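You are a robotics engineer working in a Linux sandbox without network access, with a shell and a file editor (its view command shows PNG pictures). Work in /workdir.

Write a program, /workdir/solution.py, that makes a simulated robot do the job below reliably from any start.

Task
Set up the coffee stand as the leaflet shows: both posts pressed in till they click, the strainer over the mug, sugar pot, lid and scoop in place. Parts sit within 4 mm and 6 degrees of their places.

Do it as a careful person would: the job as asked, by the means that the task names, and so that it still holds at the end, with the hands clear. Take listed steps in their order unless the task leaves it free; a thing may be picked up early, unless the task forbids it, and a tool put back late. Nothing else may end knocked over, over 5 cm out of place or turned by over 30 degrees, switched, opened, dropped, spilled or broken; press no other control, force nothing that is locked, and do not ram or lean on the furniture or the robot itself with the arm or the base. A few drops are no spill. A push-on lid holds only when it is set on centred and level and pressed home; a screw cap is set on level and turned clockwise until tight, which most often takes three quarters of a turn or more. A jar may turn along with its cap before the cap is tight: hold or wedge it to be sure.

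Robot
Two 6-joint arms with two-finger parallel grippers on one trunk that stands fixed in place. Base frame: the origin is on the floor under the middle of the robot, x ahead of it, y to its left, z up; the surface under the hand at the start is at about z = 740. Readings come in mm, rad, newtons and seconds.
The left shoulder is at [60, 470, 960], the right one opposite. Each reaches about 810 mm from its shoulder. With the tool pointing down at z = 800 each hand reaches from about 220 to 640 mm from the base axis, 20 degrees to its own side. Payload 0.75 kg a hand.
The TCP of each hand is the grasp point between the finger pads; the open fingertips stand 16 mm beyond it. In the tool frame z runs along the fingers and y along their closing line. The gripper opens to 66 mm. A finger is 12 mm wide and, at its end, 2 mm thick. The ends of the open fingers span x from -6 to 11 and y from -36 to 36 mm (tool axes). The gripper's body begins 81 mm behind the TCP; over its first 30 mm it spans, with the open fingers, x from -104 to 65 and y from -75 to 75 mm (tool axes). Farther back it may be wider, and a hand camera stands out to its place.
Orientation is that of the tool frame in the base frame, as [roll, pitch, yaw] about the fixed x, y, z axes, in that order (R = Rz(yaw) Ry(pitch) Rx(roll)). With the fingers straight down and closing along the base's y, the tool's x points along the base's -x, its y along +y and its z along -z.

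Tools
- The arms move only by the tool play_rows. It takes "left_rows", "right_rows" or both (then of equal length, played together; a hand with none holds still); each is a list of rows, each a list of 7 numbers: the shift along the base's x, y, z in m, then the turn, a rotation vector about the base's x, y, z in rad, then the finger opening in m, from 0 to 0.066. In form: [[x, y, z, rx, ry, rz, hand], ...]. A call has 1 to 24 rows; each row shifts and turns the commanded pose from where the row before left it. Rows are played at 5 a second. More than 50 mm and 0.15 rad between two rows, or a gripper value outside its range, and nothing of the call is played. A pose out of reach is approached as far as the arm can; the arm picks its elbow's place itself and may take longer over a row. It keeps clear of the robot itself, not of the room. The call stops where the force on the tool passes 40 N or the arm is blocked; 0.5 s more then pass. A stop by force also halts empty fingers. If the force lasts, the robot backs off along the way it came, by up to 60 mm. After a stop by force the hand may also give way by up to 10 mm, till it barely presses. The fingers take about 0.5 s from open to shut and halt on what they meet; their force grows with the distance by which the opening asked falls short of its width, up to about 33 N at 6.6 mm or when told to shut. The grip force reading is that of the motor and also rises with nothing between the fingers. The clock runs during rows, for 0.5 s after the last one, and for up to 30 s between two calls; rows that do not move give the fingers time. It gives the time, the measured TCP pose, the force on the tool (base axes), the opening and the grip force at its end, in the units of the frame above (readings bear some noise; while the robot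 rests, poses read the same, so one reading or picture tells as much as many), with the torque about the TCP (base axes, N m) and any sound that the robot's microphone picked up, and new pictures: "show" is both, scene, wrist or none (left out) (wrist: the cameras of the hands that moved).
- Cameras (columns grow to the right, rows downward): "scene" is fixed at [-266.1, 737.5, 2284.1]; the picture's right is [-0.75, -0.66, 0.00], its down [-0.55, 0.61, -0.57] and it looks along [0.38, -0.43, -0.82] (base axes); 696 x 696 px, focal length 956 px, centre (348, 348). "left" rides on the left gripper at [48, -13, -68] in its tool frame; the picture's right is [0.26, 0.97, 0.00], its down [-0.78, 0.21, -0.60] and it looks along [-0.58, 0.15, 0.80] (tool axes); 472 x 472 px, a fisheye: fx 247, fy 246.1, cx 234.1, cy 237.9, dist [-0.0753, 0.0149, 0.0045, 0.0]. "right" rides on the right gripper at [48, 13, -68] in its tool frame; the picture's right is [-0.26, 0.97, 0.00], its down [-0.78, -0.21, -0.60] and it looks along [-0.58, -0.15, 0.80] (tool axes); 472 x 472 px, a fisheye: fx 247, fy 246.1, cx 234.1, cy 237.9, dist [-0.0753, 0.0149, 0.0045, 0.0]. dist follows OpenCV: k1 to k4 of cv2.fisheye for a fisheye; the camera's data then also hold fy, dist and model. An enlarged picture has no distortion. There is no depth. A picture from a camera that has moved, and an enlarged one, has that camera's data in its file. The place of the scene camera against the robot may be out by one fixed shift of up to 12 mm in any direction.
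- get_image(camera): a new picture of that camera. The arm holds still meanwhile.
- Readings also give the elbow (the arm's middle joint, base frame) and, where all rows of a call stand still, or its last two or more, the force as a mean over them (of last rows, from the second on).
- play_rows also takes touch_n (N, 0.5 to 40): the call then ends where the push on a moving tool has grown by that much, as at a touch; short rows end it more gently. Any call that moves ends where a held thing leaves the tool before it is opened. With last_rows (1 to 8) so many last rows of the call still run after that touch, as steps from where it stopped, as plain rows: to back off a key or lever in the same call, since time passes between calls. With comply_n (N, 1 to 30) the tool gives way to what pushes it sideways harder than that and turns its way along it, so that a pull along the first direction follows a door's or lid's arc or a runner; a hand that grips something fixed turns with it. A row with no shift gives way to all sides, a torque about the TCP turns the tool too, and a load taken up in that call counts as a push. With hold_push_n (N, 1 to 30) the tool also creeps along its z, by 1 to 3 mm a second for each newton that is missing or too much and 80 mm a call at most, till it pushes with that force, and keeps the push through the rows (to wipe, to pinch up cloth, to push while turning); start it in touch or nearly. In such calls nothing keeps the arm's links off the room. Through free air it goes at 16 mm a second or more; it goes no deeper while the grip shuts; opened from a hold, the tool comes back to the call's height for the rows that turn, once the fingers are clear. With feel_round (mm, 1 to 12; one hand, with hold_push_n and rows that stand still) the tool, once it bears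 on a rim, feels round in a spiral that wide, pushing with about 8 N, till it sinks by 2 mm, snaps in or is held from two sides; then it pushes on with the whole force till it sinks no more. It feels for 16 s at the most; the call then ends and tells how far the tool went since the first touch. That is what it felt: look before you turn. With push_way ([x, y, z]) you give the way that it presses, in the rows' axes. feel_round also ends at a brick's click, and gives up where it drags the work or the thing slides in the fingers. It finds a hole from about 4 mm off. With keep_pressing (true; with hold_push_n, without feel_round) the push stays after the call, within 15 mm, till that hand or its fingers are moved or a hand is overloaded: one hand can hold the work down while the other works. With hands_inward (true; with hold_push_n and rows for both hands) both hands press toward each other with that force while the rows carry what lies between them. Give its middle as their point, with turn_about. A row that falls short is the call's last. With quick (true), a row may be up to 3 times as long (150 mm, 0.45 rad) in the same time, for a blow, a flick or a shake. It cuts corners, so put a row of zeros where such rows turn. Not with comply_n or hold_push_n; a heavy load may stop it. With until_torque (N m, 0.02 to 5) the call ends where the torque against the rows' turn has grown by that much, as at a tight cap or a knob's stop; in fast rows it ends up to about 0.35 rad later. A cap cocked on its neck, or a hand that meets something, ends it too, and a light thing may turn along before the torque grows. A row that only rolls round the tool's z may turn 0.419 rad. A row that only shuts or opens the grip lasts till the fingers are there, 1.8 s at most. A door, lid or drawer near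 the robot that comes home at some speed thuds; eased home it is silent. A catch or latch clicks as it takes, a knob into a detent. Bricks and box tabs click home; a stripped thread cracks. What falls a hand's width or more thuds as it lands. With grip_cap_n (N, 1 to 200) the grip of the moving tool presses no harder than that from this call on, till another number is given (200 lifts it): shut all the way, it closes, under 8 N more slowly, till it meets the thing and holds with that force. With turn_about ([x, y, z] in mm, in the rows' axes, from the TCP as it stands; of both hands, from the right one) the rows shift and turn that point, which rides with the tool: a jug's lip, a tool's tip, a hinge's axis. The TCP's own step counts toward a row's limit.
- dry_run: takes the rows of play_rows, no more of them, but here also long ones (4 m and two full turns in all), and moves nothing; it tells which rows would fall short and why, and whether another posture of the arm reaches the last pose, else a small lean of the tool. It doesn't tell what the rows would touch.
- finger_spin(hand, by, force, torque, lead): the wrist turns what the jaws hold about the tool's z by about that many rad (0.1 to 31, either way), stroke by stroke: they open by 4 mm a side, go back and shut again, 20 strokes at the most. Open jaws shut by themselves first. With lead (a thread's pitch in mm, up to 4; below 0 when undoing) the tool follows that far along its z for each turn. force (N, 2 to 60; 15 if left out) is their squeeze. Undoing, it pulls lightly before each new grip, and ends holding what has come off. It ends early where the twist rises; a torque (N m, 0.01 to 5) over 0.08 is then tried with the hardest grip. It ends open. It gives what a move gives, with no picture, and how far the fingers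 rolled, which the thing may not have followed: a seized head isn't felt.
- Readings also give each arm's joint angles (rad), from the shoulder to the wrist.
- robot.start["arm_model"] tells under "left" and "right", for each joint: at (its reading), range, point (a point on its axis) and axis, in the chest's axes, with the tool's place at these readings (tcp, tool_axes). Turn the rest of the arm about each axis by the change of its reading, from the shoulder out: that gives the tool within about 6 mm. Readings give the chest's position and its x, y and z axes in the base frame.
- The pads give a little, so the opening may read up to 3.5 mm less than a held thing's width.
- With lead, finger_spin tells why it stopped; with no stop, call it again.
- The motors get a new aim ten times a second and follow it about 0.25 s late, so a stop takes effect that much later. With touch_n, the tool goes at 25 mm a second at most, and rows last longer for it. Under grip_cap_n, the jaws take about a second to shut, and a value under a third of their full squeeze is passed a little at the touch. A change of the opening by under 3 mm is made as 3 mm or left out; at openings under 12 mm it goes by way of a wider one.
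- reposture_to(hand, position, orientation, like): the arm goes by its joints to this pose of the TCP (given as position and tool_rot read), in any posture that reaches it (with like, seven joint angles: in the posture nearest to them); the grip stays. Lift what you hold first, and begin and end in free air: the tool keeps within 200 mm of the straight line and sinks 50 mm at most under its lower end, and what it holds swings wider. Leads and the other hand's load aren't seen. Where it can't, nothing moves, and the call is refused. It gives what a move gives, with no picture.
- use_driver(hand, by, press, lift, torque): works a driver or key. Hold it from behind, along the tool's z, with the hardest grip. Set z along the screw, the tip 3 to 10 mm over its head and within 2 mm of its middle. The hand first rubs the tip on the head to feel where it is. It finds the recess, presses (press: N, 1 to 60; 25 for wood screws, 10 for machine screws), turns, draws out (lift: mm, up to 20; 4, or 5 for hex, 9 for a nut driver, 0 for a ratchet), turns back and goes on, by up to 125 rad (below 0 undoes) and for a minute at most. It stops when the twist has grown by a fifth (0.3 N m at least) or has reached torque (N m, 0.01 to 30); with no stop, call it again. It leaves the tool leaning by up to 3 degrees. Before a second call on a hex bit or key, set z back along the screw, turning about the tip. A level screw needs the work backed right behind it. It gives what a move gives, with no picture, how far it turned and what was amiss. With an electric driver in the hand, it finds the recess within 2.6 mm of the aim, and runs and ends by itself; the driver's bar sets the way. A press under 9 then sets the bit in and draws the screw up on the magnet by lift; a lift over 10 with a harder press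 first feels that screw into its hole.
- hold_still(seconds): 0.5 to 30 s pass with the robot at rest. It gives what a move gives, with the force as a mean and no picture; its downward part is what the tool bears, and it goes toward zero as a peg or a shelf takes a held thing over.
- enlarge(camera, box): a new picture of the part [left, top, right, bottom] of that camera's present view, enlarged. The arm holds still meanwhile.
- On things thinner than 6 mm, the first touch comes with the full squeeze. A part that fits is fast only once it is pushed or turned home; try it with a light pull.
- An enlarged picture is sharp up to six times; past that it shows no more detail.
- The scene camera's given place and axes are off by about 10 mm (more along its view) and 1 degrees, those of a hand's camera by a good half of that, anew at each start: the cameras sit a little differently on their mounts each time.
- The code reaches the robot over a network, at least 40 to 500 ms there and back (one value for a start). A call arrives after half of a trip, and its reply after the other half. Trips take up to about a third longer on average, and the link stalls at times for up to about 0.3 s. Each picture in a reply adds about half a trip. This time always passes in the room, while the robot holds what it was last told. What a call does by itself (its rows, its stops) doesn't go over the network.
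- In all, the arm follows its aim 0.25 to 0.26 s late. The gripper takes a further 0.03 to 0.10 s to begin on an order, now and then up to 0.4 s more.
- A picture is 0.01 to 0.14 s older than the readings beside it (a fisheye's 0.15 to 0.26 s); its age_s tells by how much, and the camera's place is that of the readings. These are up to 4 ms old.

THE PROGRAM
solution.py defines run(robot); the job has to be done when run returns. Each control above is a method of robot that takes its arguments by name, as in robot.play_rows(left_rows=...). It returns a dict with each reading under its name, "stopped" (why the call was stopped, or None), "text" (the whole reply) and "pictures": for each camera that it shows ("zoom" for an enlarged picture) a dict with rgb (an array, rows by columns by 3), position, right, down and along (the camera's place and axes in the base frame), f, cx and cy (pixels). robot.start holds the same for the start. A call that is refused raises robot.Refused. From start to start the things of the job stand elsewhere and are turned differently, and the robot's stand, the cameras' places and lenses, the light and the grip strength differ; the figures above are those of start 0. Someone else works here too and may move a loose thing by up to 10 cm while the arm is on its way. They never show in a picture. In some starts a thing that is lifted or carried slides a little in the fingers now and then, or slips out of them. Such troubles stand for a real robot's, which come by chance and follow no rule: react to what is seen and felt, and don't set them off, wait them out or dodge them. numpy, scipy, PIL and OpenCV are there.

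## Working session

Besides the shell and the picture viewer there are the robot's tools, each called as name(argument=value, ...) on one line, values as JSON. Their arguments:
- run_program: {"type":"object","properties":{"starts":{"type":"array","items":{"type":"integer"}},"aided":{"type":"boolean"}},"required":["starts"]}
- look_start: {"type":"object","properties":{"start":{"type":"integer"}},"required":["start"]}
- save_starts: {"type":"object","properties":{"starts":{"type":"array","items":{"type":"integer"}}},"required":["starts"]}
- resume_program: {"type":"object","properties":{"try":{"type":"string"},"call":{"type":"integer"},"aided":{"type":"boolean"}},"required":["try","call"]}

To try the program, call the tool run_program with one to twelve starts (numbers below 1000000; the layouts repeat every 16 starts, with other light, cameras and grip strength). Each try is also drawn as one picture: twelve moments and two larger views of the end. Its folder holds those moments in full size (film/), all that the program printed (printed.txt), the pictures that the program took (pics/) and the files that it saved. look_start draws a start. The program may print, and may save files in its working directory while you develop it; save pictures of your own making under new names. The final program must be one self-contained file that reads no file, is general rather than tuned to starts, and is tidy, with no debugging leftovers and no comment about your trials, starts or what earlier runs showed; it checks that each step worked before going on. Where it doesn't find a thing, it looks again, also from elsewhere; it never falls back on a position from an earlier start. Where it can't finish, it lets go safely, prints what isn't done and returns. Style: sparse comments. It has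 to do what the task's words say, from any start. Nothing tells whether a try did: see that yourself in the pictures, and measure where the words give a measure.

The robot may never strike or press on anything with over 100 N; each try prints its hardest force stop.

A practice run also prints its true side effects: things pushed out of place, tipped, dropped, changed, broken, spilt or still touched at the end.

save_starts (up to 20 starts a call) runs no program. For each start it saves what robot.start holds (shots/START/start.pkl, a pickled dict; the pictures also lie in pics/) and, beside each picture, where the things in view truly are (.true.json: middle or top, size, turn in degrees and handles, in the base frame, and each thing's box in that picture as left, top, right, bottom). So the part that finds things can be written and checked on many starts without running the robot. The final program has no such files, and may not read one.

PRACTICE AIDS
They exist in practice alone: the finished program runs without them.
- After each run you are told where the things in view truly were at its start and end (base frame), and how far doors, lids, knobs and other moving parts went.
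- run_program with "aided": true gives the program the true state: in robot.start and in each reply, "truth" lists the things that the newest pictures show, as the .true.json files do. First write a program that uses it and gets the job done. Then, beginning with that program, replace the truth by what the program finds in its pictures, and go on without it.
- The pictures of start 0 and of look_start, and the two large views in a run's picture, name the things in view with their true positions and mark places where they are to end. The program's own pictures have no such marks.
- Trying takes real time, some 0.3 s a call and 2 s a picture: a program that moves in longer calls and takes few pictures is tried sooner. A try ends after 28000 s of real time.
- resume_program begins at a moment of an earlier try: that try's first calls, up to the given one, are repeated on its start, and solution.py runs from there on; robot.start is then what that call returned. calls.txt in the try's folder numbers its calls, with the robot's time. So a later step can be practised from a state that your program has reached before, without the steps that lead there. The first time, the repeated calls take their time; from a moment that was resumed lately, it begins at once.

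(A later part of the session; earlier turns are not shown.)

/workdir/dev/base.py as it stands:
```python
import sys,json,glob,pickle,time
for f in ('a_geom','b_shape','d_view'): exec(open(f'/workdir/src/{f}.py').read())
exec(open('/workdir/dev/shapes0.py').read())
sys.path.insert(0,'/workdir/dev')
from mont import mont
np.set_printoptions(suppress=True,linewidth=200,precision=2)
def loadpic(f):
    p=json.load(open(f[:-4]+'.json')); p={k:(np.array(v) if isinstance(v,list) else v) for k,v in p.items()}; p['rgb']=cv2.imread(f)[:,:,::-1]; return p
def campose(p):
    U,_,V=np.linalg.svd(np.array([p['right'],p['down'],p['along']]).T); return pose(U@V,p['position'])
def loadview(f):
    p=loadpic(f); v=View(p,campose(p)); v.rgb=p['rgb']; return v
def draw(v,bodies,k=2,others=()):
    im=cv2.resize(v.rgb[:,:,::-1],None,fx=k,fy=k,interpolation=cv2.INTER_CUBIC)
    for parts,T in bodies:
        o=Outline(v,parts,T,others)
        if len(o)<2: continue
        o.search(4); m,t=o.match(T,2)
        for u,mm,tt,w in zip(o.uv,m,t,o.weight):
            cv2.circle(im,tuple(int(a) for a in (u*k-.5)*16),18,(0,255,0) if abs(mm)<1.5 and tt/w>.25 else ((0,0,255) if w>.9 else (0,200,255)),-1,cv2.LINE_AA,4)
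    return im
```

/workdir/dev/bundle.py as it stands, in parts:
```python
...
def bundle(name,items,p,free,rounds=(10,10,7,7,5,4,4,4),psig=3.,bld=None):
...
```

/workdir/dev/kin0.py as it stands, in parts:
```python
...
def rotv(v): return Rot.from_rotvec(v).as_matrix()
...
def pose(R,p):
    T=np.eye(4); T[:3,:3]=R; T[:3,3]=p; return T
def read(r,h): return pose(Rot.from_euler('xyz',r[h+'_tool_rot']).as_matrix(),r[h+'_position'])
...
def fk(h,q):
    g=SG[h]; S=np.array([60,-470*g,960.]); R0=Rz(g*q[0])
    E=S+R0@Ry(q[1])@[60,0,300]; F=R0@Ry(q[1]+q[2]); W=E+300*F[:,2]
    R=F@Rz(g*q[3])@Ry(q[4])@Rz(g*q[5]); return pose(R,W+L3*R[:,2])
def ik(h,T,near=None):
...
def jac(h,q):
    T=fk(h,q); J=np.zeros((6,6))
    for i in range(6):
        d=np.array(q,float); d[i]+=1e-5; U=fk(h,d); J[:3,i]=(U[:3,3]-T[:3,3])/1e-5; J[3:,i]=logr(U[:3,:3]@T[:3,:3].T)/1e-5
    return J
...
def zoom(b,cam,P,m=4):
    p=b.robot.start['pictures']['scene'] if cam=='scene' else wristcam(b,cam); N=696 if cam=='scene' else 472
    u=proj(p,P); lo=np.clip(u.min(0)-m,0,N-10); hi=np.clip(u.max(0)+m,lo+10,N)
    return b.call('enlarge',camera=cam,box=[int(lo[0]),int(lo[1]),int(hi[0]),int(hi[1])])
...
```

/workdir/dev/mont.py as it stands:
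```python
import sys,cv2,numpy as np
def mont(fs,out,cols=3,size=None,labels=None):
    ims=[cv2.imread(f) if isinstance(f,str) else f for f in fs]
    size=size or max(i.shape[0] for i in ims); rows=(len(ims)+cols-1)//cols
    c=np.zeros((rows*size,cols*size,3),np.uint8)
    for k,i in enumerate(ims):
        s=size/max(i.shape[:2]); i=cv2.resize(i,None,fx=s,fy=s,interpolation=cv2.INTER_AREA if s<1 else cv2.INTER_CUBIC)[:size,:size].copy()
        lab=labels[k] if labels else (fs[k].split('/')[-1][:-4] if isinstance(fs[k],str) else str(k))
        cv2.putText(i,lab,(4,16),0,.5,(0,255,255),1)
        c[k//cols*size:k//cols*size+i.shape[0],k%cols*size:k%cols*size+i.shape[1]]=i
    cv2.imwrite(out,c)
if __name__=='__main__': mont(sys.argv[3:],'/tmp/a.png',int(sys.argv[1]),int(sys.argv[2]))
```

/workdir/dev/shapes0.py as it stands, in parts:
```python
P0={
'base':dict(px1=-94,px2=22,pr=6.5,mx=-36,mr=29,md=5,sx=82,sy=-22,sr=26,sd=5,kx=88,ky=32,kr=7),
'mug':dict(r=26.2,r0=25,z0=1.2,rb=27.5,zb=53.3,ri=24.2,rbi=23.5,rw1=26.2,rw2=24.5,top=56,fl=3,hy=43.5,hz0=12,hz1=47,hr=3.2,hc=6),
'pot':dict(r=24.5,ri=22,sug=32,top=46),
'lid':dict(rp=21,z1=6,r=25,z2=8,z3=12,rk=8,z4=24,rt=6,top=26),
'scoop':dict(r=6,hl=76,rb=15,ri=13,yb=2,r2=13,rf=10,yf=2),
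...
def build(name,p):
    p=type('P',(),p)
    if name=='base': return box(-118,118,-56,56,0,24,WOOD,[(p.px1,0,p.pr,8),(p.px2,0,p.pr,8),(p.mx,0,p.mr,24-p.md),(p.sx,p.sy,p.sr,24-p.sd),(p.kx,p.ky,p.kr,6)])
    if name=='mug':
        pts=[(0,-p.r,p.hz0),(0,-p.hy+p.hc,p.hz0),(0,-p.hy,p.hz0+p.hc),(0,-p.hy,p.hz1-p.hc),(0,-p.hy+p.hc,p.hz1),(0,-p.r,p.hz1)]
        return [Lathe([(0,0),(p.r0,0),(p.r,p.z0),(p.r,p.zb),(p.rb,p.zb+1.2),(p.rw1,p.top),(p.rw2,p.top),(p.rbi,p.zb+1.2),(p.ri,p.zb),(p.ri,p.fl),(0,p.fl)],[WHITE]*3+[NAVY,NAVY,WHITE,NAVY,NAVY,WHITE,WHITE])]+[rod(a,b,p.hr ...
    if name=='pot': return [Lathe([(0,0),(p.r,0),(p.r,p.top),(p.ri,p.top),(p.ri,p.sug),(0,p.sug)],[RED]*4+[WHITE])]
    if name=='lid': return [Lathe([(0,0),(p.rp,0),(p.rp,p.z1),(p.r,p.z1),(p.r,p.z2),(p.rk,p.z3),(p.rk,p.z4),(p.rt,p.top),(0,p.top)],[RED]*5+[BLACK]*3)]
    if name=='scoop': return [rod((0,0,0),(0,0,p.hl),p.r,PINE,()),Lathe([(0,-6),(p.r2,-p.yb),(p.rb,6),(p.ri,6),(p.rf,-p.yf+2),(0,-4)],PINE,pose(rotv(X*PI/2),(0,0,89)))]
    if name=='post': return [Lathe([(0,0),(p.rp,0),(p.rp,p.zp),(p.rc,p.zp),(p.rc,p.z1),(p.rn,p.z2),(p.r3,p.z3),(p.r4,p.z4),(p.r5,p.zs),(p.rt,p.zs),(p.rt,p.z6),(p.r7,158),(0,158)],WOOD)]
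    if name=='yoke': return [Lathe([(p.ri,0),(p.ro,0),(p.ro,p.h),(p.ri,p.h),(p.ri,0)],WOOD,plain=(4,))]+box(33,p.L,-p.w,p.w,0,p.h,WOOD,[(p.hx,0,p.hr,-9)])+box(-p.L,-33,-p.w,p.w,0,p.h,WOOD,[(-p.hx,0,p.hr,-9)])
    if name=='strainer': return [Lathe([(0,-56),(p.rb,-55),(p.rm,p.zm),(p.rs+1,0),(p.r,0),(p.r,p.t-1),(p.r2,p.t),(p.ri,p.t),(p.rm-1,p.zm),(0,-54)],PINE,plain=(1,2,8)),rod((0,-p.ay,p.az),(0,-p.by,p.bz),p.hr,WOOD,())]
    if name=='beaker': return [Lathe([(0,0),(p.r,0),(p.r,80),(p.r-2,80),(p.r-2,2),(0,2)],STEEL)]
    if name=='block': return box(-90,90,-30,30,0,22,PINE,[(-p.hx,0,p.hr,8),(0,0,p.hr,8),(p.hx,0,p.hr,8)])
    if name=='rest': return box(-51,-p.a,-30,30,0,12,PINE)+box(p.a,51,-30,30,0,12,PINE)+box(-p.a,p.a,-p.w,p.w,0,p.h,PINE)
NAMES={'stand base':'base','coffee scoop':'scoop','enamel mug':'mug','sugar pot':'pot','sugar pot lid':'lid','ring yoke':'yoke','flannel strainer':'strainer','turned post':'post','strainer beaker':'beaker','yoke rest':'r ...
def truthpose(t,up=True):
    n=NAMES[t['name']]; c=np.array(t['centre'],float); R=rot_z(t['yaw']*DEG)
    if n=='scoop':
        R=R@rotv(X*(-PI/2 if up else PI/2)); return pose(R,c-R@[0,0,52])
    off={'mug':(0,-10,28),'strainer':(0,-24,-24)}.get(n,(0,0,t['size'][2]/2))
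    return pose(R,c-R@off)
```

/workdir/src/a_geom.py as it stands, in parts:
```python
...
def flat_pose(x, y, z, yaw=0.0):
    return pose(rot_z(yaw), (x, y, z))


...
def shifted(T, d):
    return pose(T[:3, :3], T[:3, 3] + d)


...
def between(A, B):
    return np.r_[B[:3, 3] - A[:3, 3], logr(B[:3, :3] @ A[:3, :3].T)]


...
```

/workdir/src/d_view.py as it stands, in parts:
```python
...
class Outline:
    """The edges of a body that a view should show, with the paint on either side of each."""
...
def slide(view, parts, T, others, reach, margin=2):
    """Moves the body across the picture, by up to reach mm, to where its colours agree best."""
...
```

View /tmp/a.png

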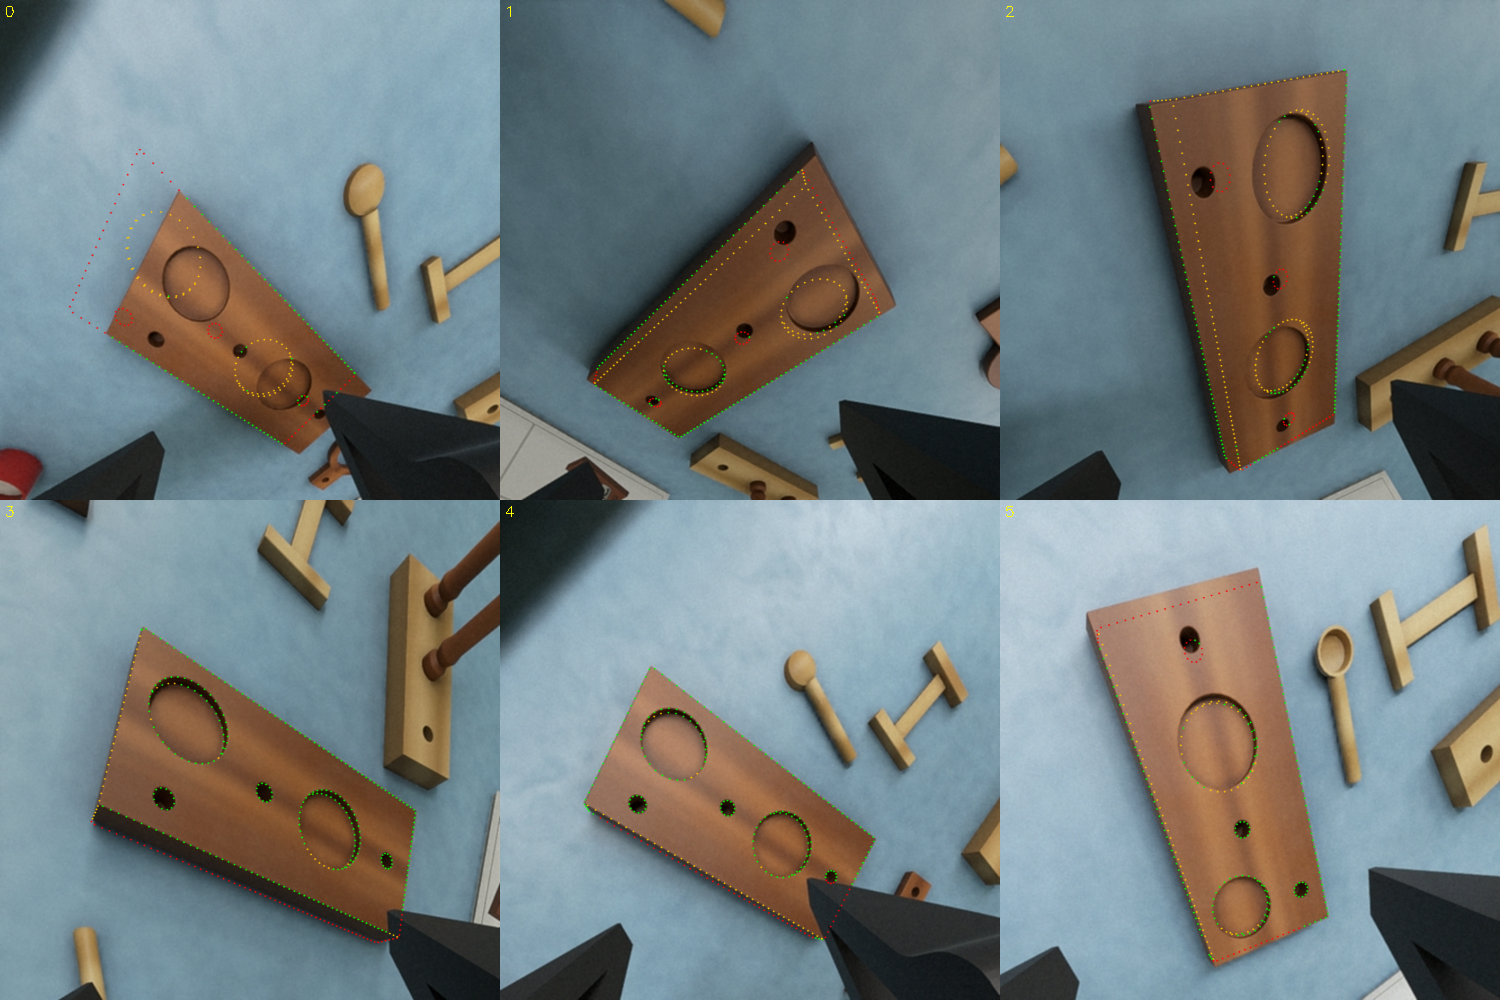

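```bash
cd /workdir; cat > /tmp/b.py <<'E'
exec(open('dev/base.py').read()); 
from scipy.optimize import least_squares
src=open('dev/kin0.py').read(); ns={}; exec(src,ns); fk,jac,joints,read,ik=[ns[k] for k in('fk','jac','joints','read','ik')]
I=pickle.load(open('/tmp/basefits.pkl','rb'))
np.set_printoptions(precision=1)
for s in (9,15,4):
  for h in ('left','right'):
    D=[]
    st=pickle.load(open(f'shots/{s}/start.pkl','rb')); TC=inv(read(st,h))@campose(st['pictures'][h])
    for i in I:
        if i['s']!=s or i['h']!=h or i['q']<.78: continue
        true=i['prior']@inv(i['T'])@i['cam']; M=i['cam']@inv(TC); q=ik(h,M)
        D.append((q,true,M))
        if s==9 and h=='left': print(np.round(q*57.3),between(M,true@inv(TC))*[1,1,1,57.3,57.3,57.3])
    def res(x,mode):
        o=[]
        for q,true,M in D:
            dq=x[:6].copy()
            T=fk(h,q+dq/57.3)@pose(rotv(x[9:12]/57.3),x[6:9])@TC
            if mode>=1:
                T0=fk(h,q); S=np.array([60,-470*ns['SG'][h],960]); J=jac(h,q)
                a=np.array([math.sin(q[1]+.197),math.sin(q[1]+q[2]),0]); az=ns['SG'][h]*q[0]; rad=np.array([math.cos(az),math.sin(az),0]); w=T0[:3,2]@rad
                tau=np.array([0,a[0]*1.+a[1]*.55+w*.17,a[1]+w*.3,J[2,3]/200,J[2,4]/200,0])
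                T=fk(h,q+(dq+x[12:18]*tau)/57.3)@pose(rotv(x[9:12]/57.3),x[6:9])@TC
            W=flat_pose(x[18],x[19],0,0)
            # compare at the TCP
            o.append(between(T@inv(TC),W@true@inv(TC))*[1,1,1,57.3*3,57.3*3,57.3*3])
        return np.r_[np.concatenate(o),x[:6]/3,x[6:9]/4,x[9:12]/.6,x[12:18]/2,x[18:]/.3]
    for mode in (0,1):
        f=least_squares(res,np.zeros(20),args=(mode,),loss='soft_l1'); r=res(f.x,mode)[:-20].reshape(-1,6)
        print(s,h,len(D),'dq',f.x[:6],'cam',f.x[6:12],'flex',f.x[12:18],'rms',r.std(0)/[1,1,1,3,3,3])
E
python3 /tmp/b.py
```

```text
[ 68.  53.  31. -27.  88. 129.] [ -8.1 -12.3   3.5  -1.9   0.9   2.8]
[  52.   35.   48.   -7.   83. -122.] [ 6.7  0.6  8.1 -1.7  0.6  2.8]
[ 50.  34.  66.  -3.  67. -15.] [-1.8 13.5 11.2 -1.5  2.2  2.2]
[32. 13. 95. 31. 53. 25.] [-14.    1.6  13.5  -0.8   1.2   3.1]
[ 65.  26.  71. -22.  69.  51.] [-15.9   2.4   0.6  -2.    0.6   2.8]
[  33.    7.  107.   29.   38. -107.] [10.9 19.1  4.1 -2.7  2.2  2.6]
[ 15.  43.  60.  50.  79. 152.] [11.1 10.5  1.6 -3.   1.9  2.9]
[ 31.  22.  78.  24.  67. -43.] [ 0.2 18.3 -0.1 -2.7  1.8  2.7]
[ 64.  36.  66. -30.  68. -60.] [ 1.4  6.4  7.8 -2.1  0.4  2.9]
[ 25.  44.  48.  34.  88. -22.] [-3.7 18.  -0.4 -2.5  1.7  2.6]
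[ 40.  20.  76.  11.  67. -26.] [-3.8 11.3  7.5 -1.4  1.5  2.7]
[ 69.  10. 117. -65.  37. -27.] [ 0.2  9.8 10.8 -2.3  1.5  2.6]
[ 58.  19.  89. -13.  45. 112.] [-10.5  -8.    6.2  -1.9   1.1   3. ]
[27. 47. 47. 38. 85. 28.] [-8.8  4.6  9.5 -1.1  1.2  2.8]
9 left 14 dq [-0.4  0.7 -0.5  1.1 -0.4  2.5] cam [ 12.5   0.7 -11.3   0.2  -0.1  -0.1] flex [-0.  0. -0. -0.  0. -0.] rms [2.6 2.5 3.7 0.8 0.4 0.3]
9 left 14 dq [-0.4  0.  -0.4  1.1 -0.5  2.4] cam [ 12.5   0.7 -11.    0.2  -0.1  -0.1] flex [-0.   0.5 -0.  -0.1 -0.1 -0. ] rms [2.7 2.6 3.5 0.9 0.5 0.3]
9 right 11 dq [ 0.1  0.1  0.4 -0.5 -2.8 -2.5] cam [-4.4  1.9  3.9 -0.3 -0.3 -0.1] flex [ 0.  0. -0. -0. -0.  0.] rms [1.9 1.8 3.2 0.6 0.4 0.3]
9 right 11 dq [ 0.2 -0.  -1.3 -0.4 -2.8 -2.5] cam [-4.5  1.9  4.  -0.2 -0.3 -0.1] flex [-0.   0.   1.8 -0.2  0.3  0. ] rms [2.  1.8 3.1 0.6 0.4 0.3]
15 left 16 dq [ 0.4 -0.1  0.4 -1.1 -0.4 -3.2] cam [ 0.8  0.6 -6.4 -0.4  0.2  0.1] flex [-0.  0. -0.  0.  0.  0.] rms [1.7 3.3 2.7 0.9 0.3 0.2]
15 left 16 dq [ 0.4  0.3 -0.8 -1.2 -0.5 -3.2] cam [ 0.7  0.5 -7.3 -0.4  0.2  0.1] flex [-0.  -0.3  1.3  0.3  0.9 -0. ] rms [1.7 3.2 2.4 0.9 0.3 0.2]
15 right 9 dq [ 0.4 -0.3  0.8  0.1 -1.5  0.5] cam [ 5.1  9.5 -7.3  0.3 -0.1  0. ] flex [ 0. -0.  0. -0. -0. -0.] rms [0.5 1.8 1.  0.4 0.2 0.1]
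15 right 9 dq [ 0.4 -0.9  0.1 -0.1 -1.4  0.5] cam [ 5.   9.7 -6.5  0.3 -0.1  0. ] flex [ 0.   0.3  0.8 -0.4  0.3 -0. ] rms [0.6 1.7 0.9 0.5 0.2 0.1]
4 left 16 dq [ 0.4  0.8 -0.4 -2.2  0.8  2.2] cam [-0.4  3.1 -1.2 -0.1 -0.2 -0.1] flex [-0.  0. -0.  0.  0.  0.] rms [1.9 2.9 2.6 0.8 0.4 0.2]
4 left 16 dq [ 0.4  2.1  0.6 -2.2  0.8  2.2] cam [-0.4  2.9 -2.3 -0.1 -0.2 -0.1] flex [ 0.  -0.8 -1.1  0.8  0.4  0. ] rms [1.8 3.  2.1 0.7 0.4 0.2]
4 right 7 dq [ 0.7  0.7 -0.6 -1.1 -0.8  1.4] cam [ 2.8  0.7 -4.4 -0.8 -0.4  0. ] flex [-0. -0.  0.  0. -0.  0.] rms [1.9 1.8 2.2 0.4 0.4 0.3]
4 right 7 dq [ 0.7  0.8 -0.3 -1.1 -1.   1.4] cam [ 2.9  0.6 -4.6 -0.7 -0.4  0. ] flex [ 0.  -0.1 -0.2  0.1 -0.6 -0. ] rms [1.8 1.8 2.2 0.4 0.5 0.3]
```

```bash
cd /workdir; cat >> dev/base.py <<'E'
K={}; exec(open('/workdir/dev/kin0.py').read(),K)
CAL={(9,'left'):([-0.4,0.7,-0.5,1.1,-0.4,2.5],[12.5,0.7,-11.3,0.2,-0.1,-0.1]),(9,'right'):([0.1,0.1,0.4,-0.5,-2.8,-2.5],[-4.4,1.9,3.9,-0.3,-0.3,-0.1]),
(4,'left'):([0.4,0.8,-0.4,-2.2,0.8,2.2],[-0.4,3.1,-1.2,-0.1,-0.2,-0.1]),(4,'right'):([0.7,0.7,-0.6,-1.1,-0.8,1.4],[2.8,0.7,-4.4,-0.8,-0.4,0.]),
(15,'left'):([0.4,-0.1,0.4,-1.1,-0.4,-3.2],[0.8,0.6,-6.4,-0.4,0.2,0.1]),(15,'right'):([0.4,-0.3,0.8,0.1,-1.5,0.5],[5.1,9.5,-7.3,0.3,-0.1,0.])}
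def calcam(s,h,cam):
    st=pickle.load(open(f'/workdir/shots/{s}/start.pkl','rb')); TC=inv(K['read'](st,h))@campose(st['pictures'][h]); dq,c=map(np.array,CAL[s,h])
    return K['fk'](h,K['ik'](h,cam@inv(TC))+dq*DEG)@pose(rotv(c[3:]*DEG),c[:3])@TC
def objviews(name):
    out=[]
    for s in (9,4):
        M=pickle.load(open(f'/workdir/runs/005_start{s}/meta.pkl','rb')); fs=sorted(glob.glob(f'/workdir/runs/005_start{s}/pics/*zoom.png'))
        for (i,h,x),f in zip(M,fs):
            n=NAMES[x['name']]
            if f.endswith('9/pics/106_zoom.png'): continue
            if n=='strainer' and name=='beaker': x=dict(name='strainer beaker',centre={9:[569,-255,780],4:[521,-171,780]}[s],size=[64,64,80],yaw=0)
            elif n=='post' and name=='block': x=dict(name='peg block',centre={9:[570,262,751],4:[602,263,751]}[s],size=[64,64,22],yaw={9:-82,4:-77}[s])
            elif n!=name: continue
            v=loadview(f); v.T=calcam(s,h,v.T); T=truthpose(x,s==9); out.append(dict(v=v,T=T,prior=T,sig=[5,5,5,.012,.012,.03],f=f,s=s,h=h))
    return out
E
cat > dev/fitshape.py <<'E'
exec(open('/workdir/dev/bundle.py').read())
def fitshape(name,fixed=(),show=6,reach=12,psig=3.,order=None,**kw):
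    p={**P0[name],**kw}; items=objviews(name); parts=build(name,p)
    for it in items:
        oth=[]
        if name=='post': oth=[(box(-90,90,-30,30,-8,14,PINE),it['T'])]
        if name=='strainer': oth=[(build('beaker',P0['beaker']),shifted(it['T'],[0,0,-80]))]
        it['T'],sc=slide(it['v'],parts,it['T'],oth,reach); it['minq']=.3
        if name=='post': it['others']=[(box(-90,90,-30,30,-8,14,PINE),it['T'])]
        if name=='strainer': it['others']=[(build('beaker',dict(r=30)),shifted(it['T'],[0,0,-81]))]
    p=bundle(name,items,p,[k for k in p if k not in fixed],rounds=(16,12,10,10,7,7,5,5,4,4),psig=psig); parts=build(name,p)
    items=[i for i in items if i['q']>.2]
    ims=[]
    for i in items[::max(1,len(items)//show)][:show]:
        im=draw(i['v'],[(parts,i['T'])],3,i.get('others',())); u=Outline(i['v'],parts,i['T'],i.get('others',())).uv*3; c=(u.min(0)+u.max(0))/2; r=int((u.max(0)-u.min(0)).max()/2+25)
        ims.append(cv2.getRectSubPix(im,(2*r,2*r),tuple(c)))
    return p,ims
E
cat > /tmp/a.py <<'E'
exec(open('dev/fitshape.py').read())
ims=[]
for n,fx in (('mug',('top',)),('pot',('r',)),('lid',('r',))):
    p,i=fitshape(n,fx,4); ims+=i
mont(ims,'/tmp/a.png',4,400)
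E
time python3 /tmp/a.py
```

```text
mug q [0.6  0.76 0.8 ] r=27.33(0.13), r0=26.00(0.41), z0=1.27(0.28), rb=28.13(0.13), zb=53.84(0.03), ri=25.93(0.12), rbi=24.84(0.12), rw1=27.26(0.12), rw2=25.71(0.12), fl=2.89(0.78), hy=43.98(0.25), hz0=16.13(0.43), hz1=47.90(0.17), hr=2.64(0.05), hc=4.85(0.28)
pot q [0.65 0.86 0.92] ri=22.43(0.04), sug=28.49(0.09), top=45.32(0.09)
lid q [0.49 0.78 0.89] rp=20.20(0.42), z1=5.73(0.33), z2=5.73(0.33), z3=12.01(0.42), rk=7.84(0.03), z4=21.96(0.34), rt=5.97(0.08), top=24.00(0.34)
real	0m12.826s
user	0m12.048s
sys	0m1.113s
```

View /tmp/a.png

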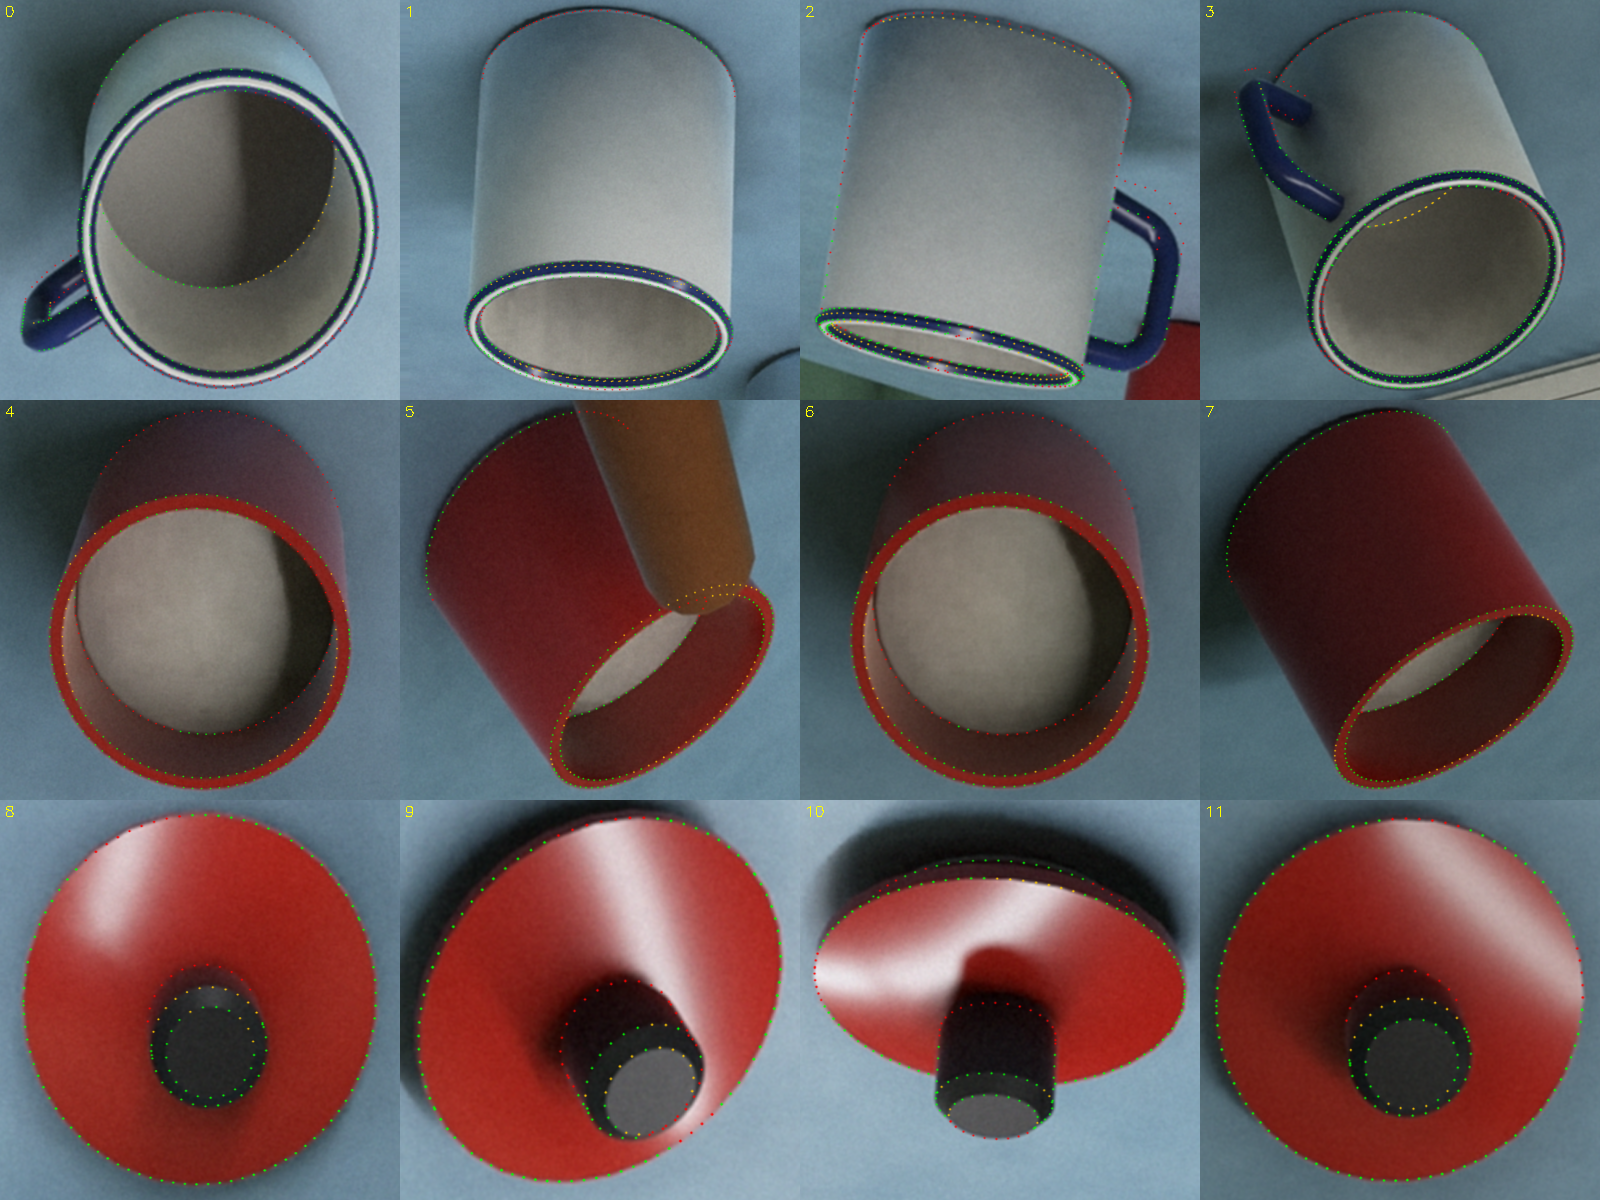

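```bash
cd /workdir; python3 - <<'E'
s=open('dev/shapes0.py').read()
s=s.replace("'mug':dict(r=26.2,r0=25,z0=1.2,rb=27.5,zb=53.3,ri=24.2,rbi=23.5,rw1=26.2,rw2=24.5,top=56,fl=3,hy=43.5,hz0=12,hz1=47,hr=3.2,hc=6)","'mug':dict(r=27.4,r0=26,z0=1.2,rb=28.1,zb=53.8,ri=25.9,rbi=24.9,rw1=27.2,rw2=25.7,top=56,fl=3,hy=44,hy2=43,hz0=15,hz2=22,hz1=47.9,hr=2.7,hc=4.8)")
s=s.replace("(0,-p.hy+p.hc,p.hz0),(0,-p.hy,p.hz0+p.hc),","(0,-p.hy2,p.hz2),")
s=s.replace("'lid':dict(rp=21,z1=6,r=25,z2=8,z3=12,rk=8,z4=24,rt=6,top=26)","'lid':dict(rp=21,z1=5.5,r=25,z2=7.8,z3=13.5,rk=7.9,z4=24,rt=6,top=26)")
s=s.replace("'base':dict(px1=-94,px2=22,pr=6.5,mx=-36,mr=29,md=5,sx=82,sy=-22,sr=26,sd=5,kx=88,ky=32,kr=7)","'base':dict(px1=-93,px2=23,pr=6.1,mx=-35,mr=28.6,md=5.3,sx=80,sy=-18,sr=25.2,sd=5.5,kx=85,ky=36,kr=6.2)")
open('dev/shapes0.py','w').write(s)
E
cat > /tmp/a.py <<'E'
exec(open('dev/fitshape.py').read())
ims=[]
for n,fx in (('mug',('top',)),('lid',('r','top'))):
    p,i=fitshape(n,fx,4)
for n,fx in (('scoop',('rb',)),('post',('zp','rp')),('yoke',('L',)),('strainer',('r',))):
    p,i=fitshape(n,fx,4); ims+=i
mont(ims,'/tmp/a.png',4,400)
for n in ('beaker','block','rest'): fitshape(n,(),4)
E
time python3 /tmp/a.py
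```

```text
mug q [0.61 0.77 0.82] r=27.34(0.13), r0=26.07(0.42), z0=1.20(0.28), rb=28.15(0.13), zb=53.84(0.03), ri=25.95(0.13), rbi=24.86(0.12), rw1=27.28(0.13), rw2=25.73(0.12), fl=2.88(0.77), hy=44.00(0.30), hy2=43.90(0.32), hz0=17.49(0.39), hz2=22.64(0.44), hz1=47.92(0.16), hr=2.63(0.04), hc=4.70(0.34)
lid q [0.46 0.79 0.88] rp=17.37(0.17), z1=7.71(0.09), z2=7.71(0.09), z3=16.12(0.26), rk=7.84(0.03), z4=23.94(0.11), rt=5.97(0.08)
scoop q [0.78 0.94 0.98] r=5.97(0.02), hl=75.94(0.15), ri=12.90(0.09), yb=0.95(0.09), r2=13.61(0.06), rf=10.97(0.18), yf=1.76(0.23)
post q [0.92 0.97 0.99] rc=10.76(0.05), z1=21.79(0.16), rn=7.68(0.19), z2=25.87(0.27), r3=10.13(0.06), z3=32.71(0.18), r4=8.15(0.04), z4=39.71(0.60), r5=8.68(0.04), zs=144.13(0.10), rt=4.82(0.05), z6=154.87(0.16), r7=3.30(0.08)
yoke q [0.85 0.9  0.96] ro=38.94(0.08), ri=27.73(0.07), w=15.73(0.06), hx=58.32(0.11), hr=5.66(0.07), h=10.62(0.13)
strainer q [0.87 0.96 0.97] ri=23.75(0.08), t=2.56(0.09), r2=33.46(0.07), ay=45.43(0.21), az=5.86(0.16), by=80.84(0.31), bz=6.00(0.24), hr=5.62(0.04), rs=22.58(0.25), rm=19.00(3.00), zm=-25.00(3.00), rb=5.00(3.00)
beaker q [0.38 0.54 0.64] r=34.66(0.16)
block q [0.69 0.75 0.79] hr=10.78(0.04), hx=60.04(0.08)
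rest q [0.95 0.97 0.99] a=39.41(0.06), w=7.87(0.05), h=5.23(0.20)
real	0m34.554s
user	0m33.148s
sys	0m1.890s
```

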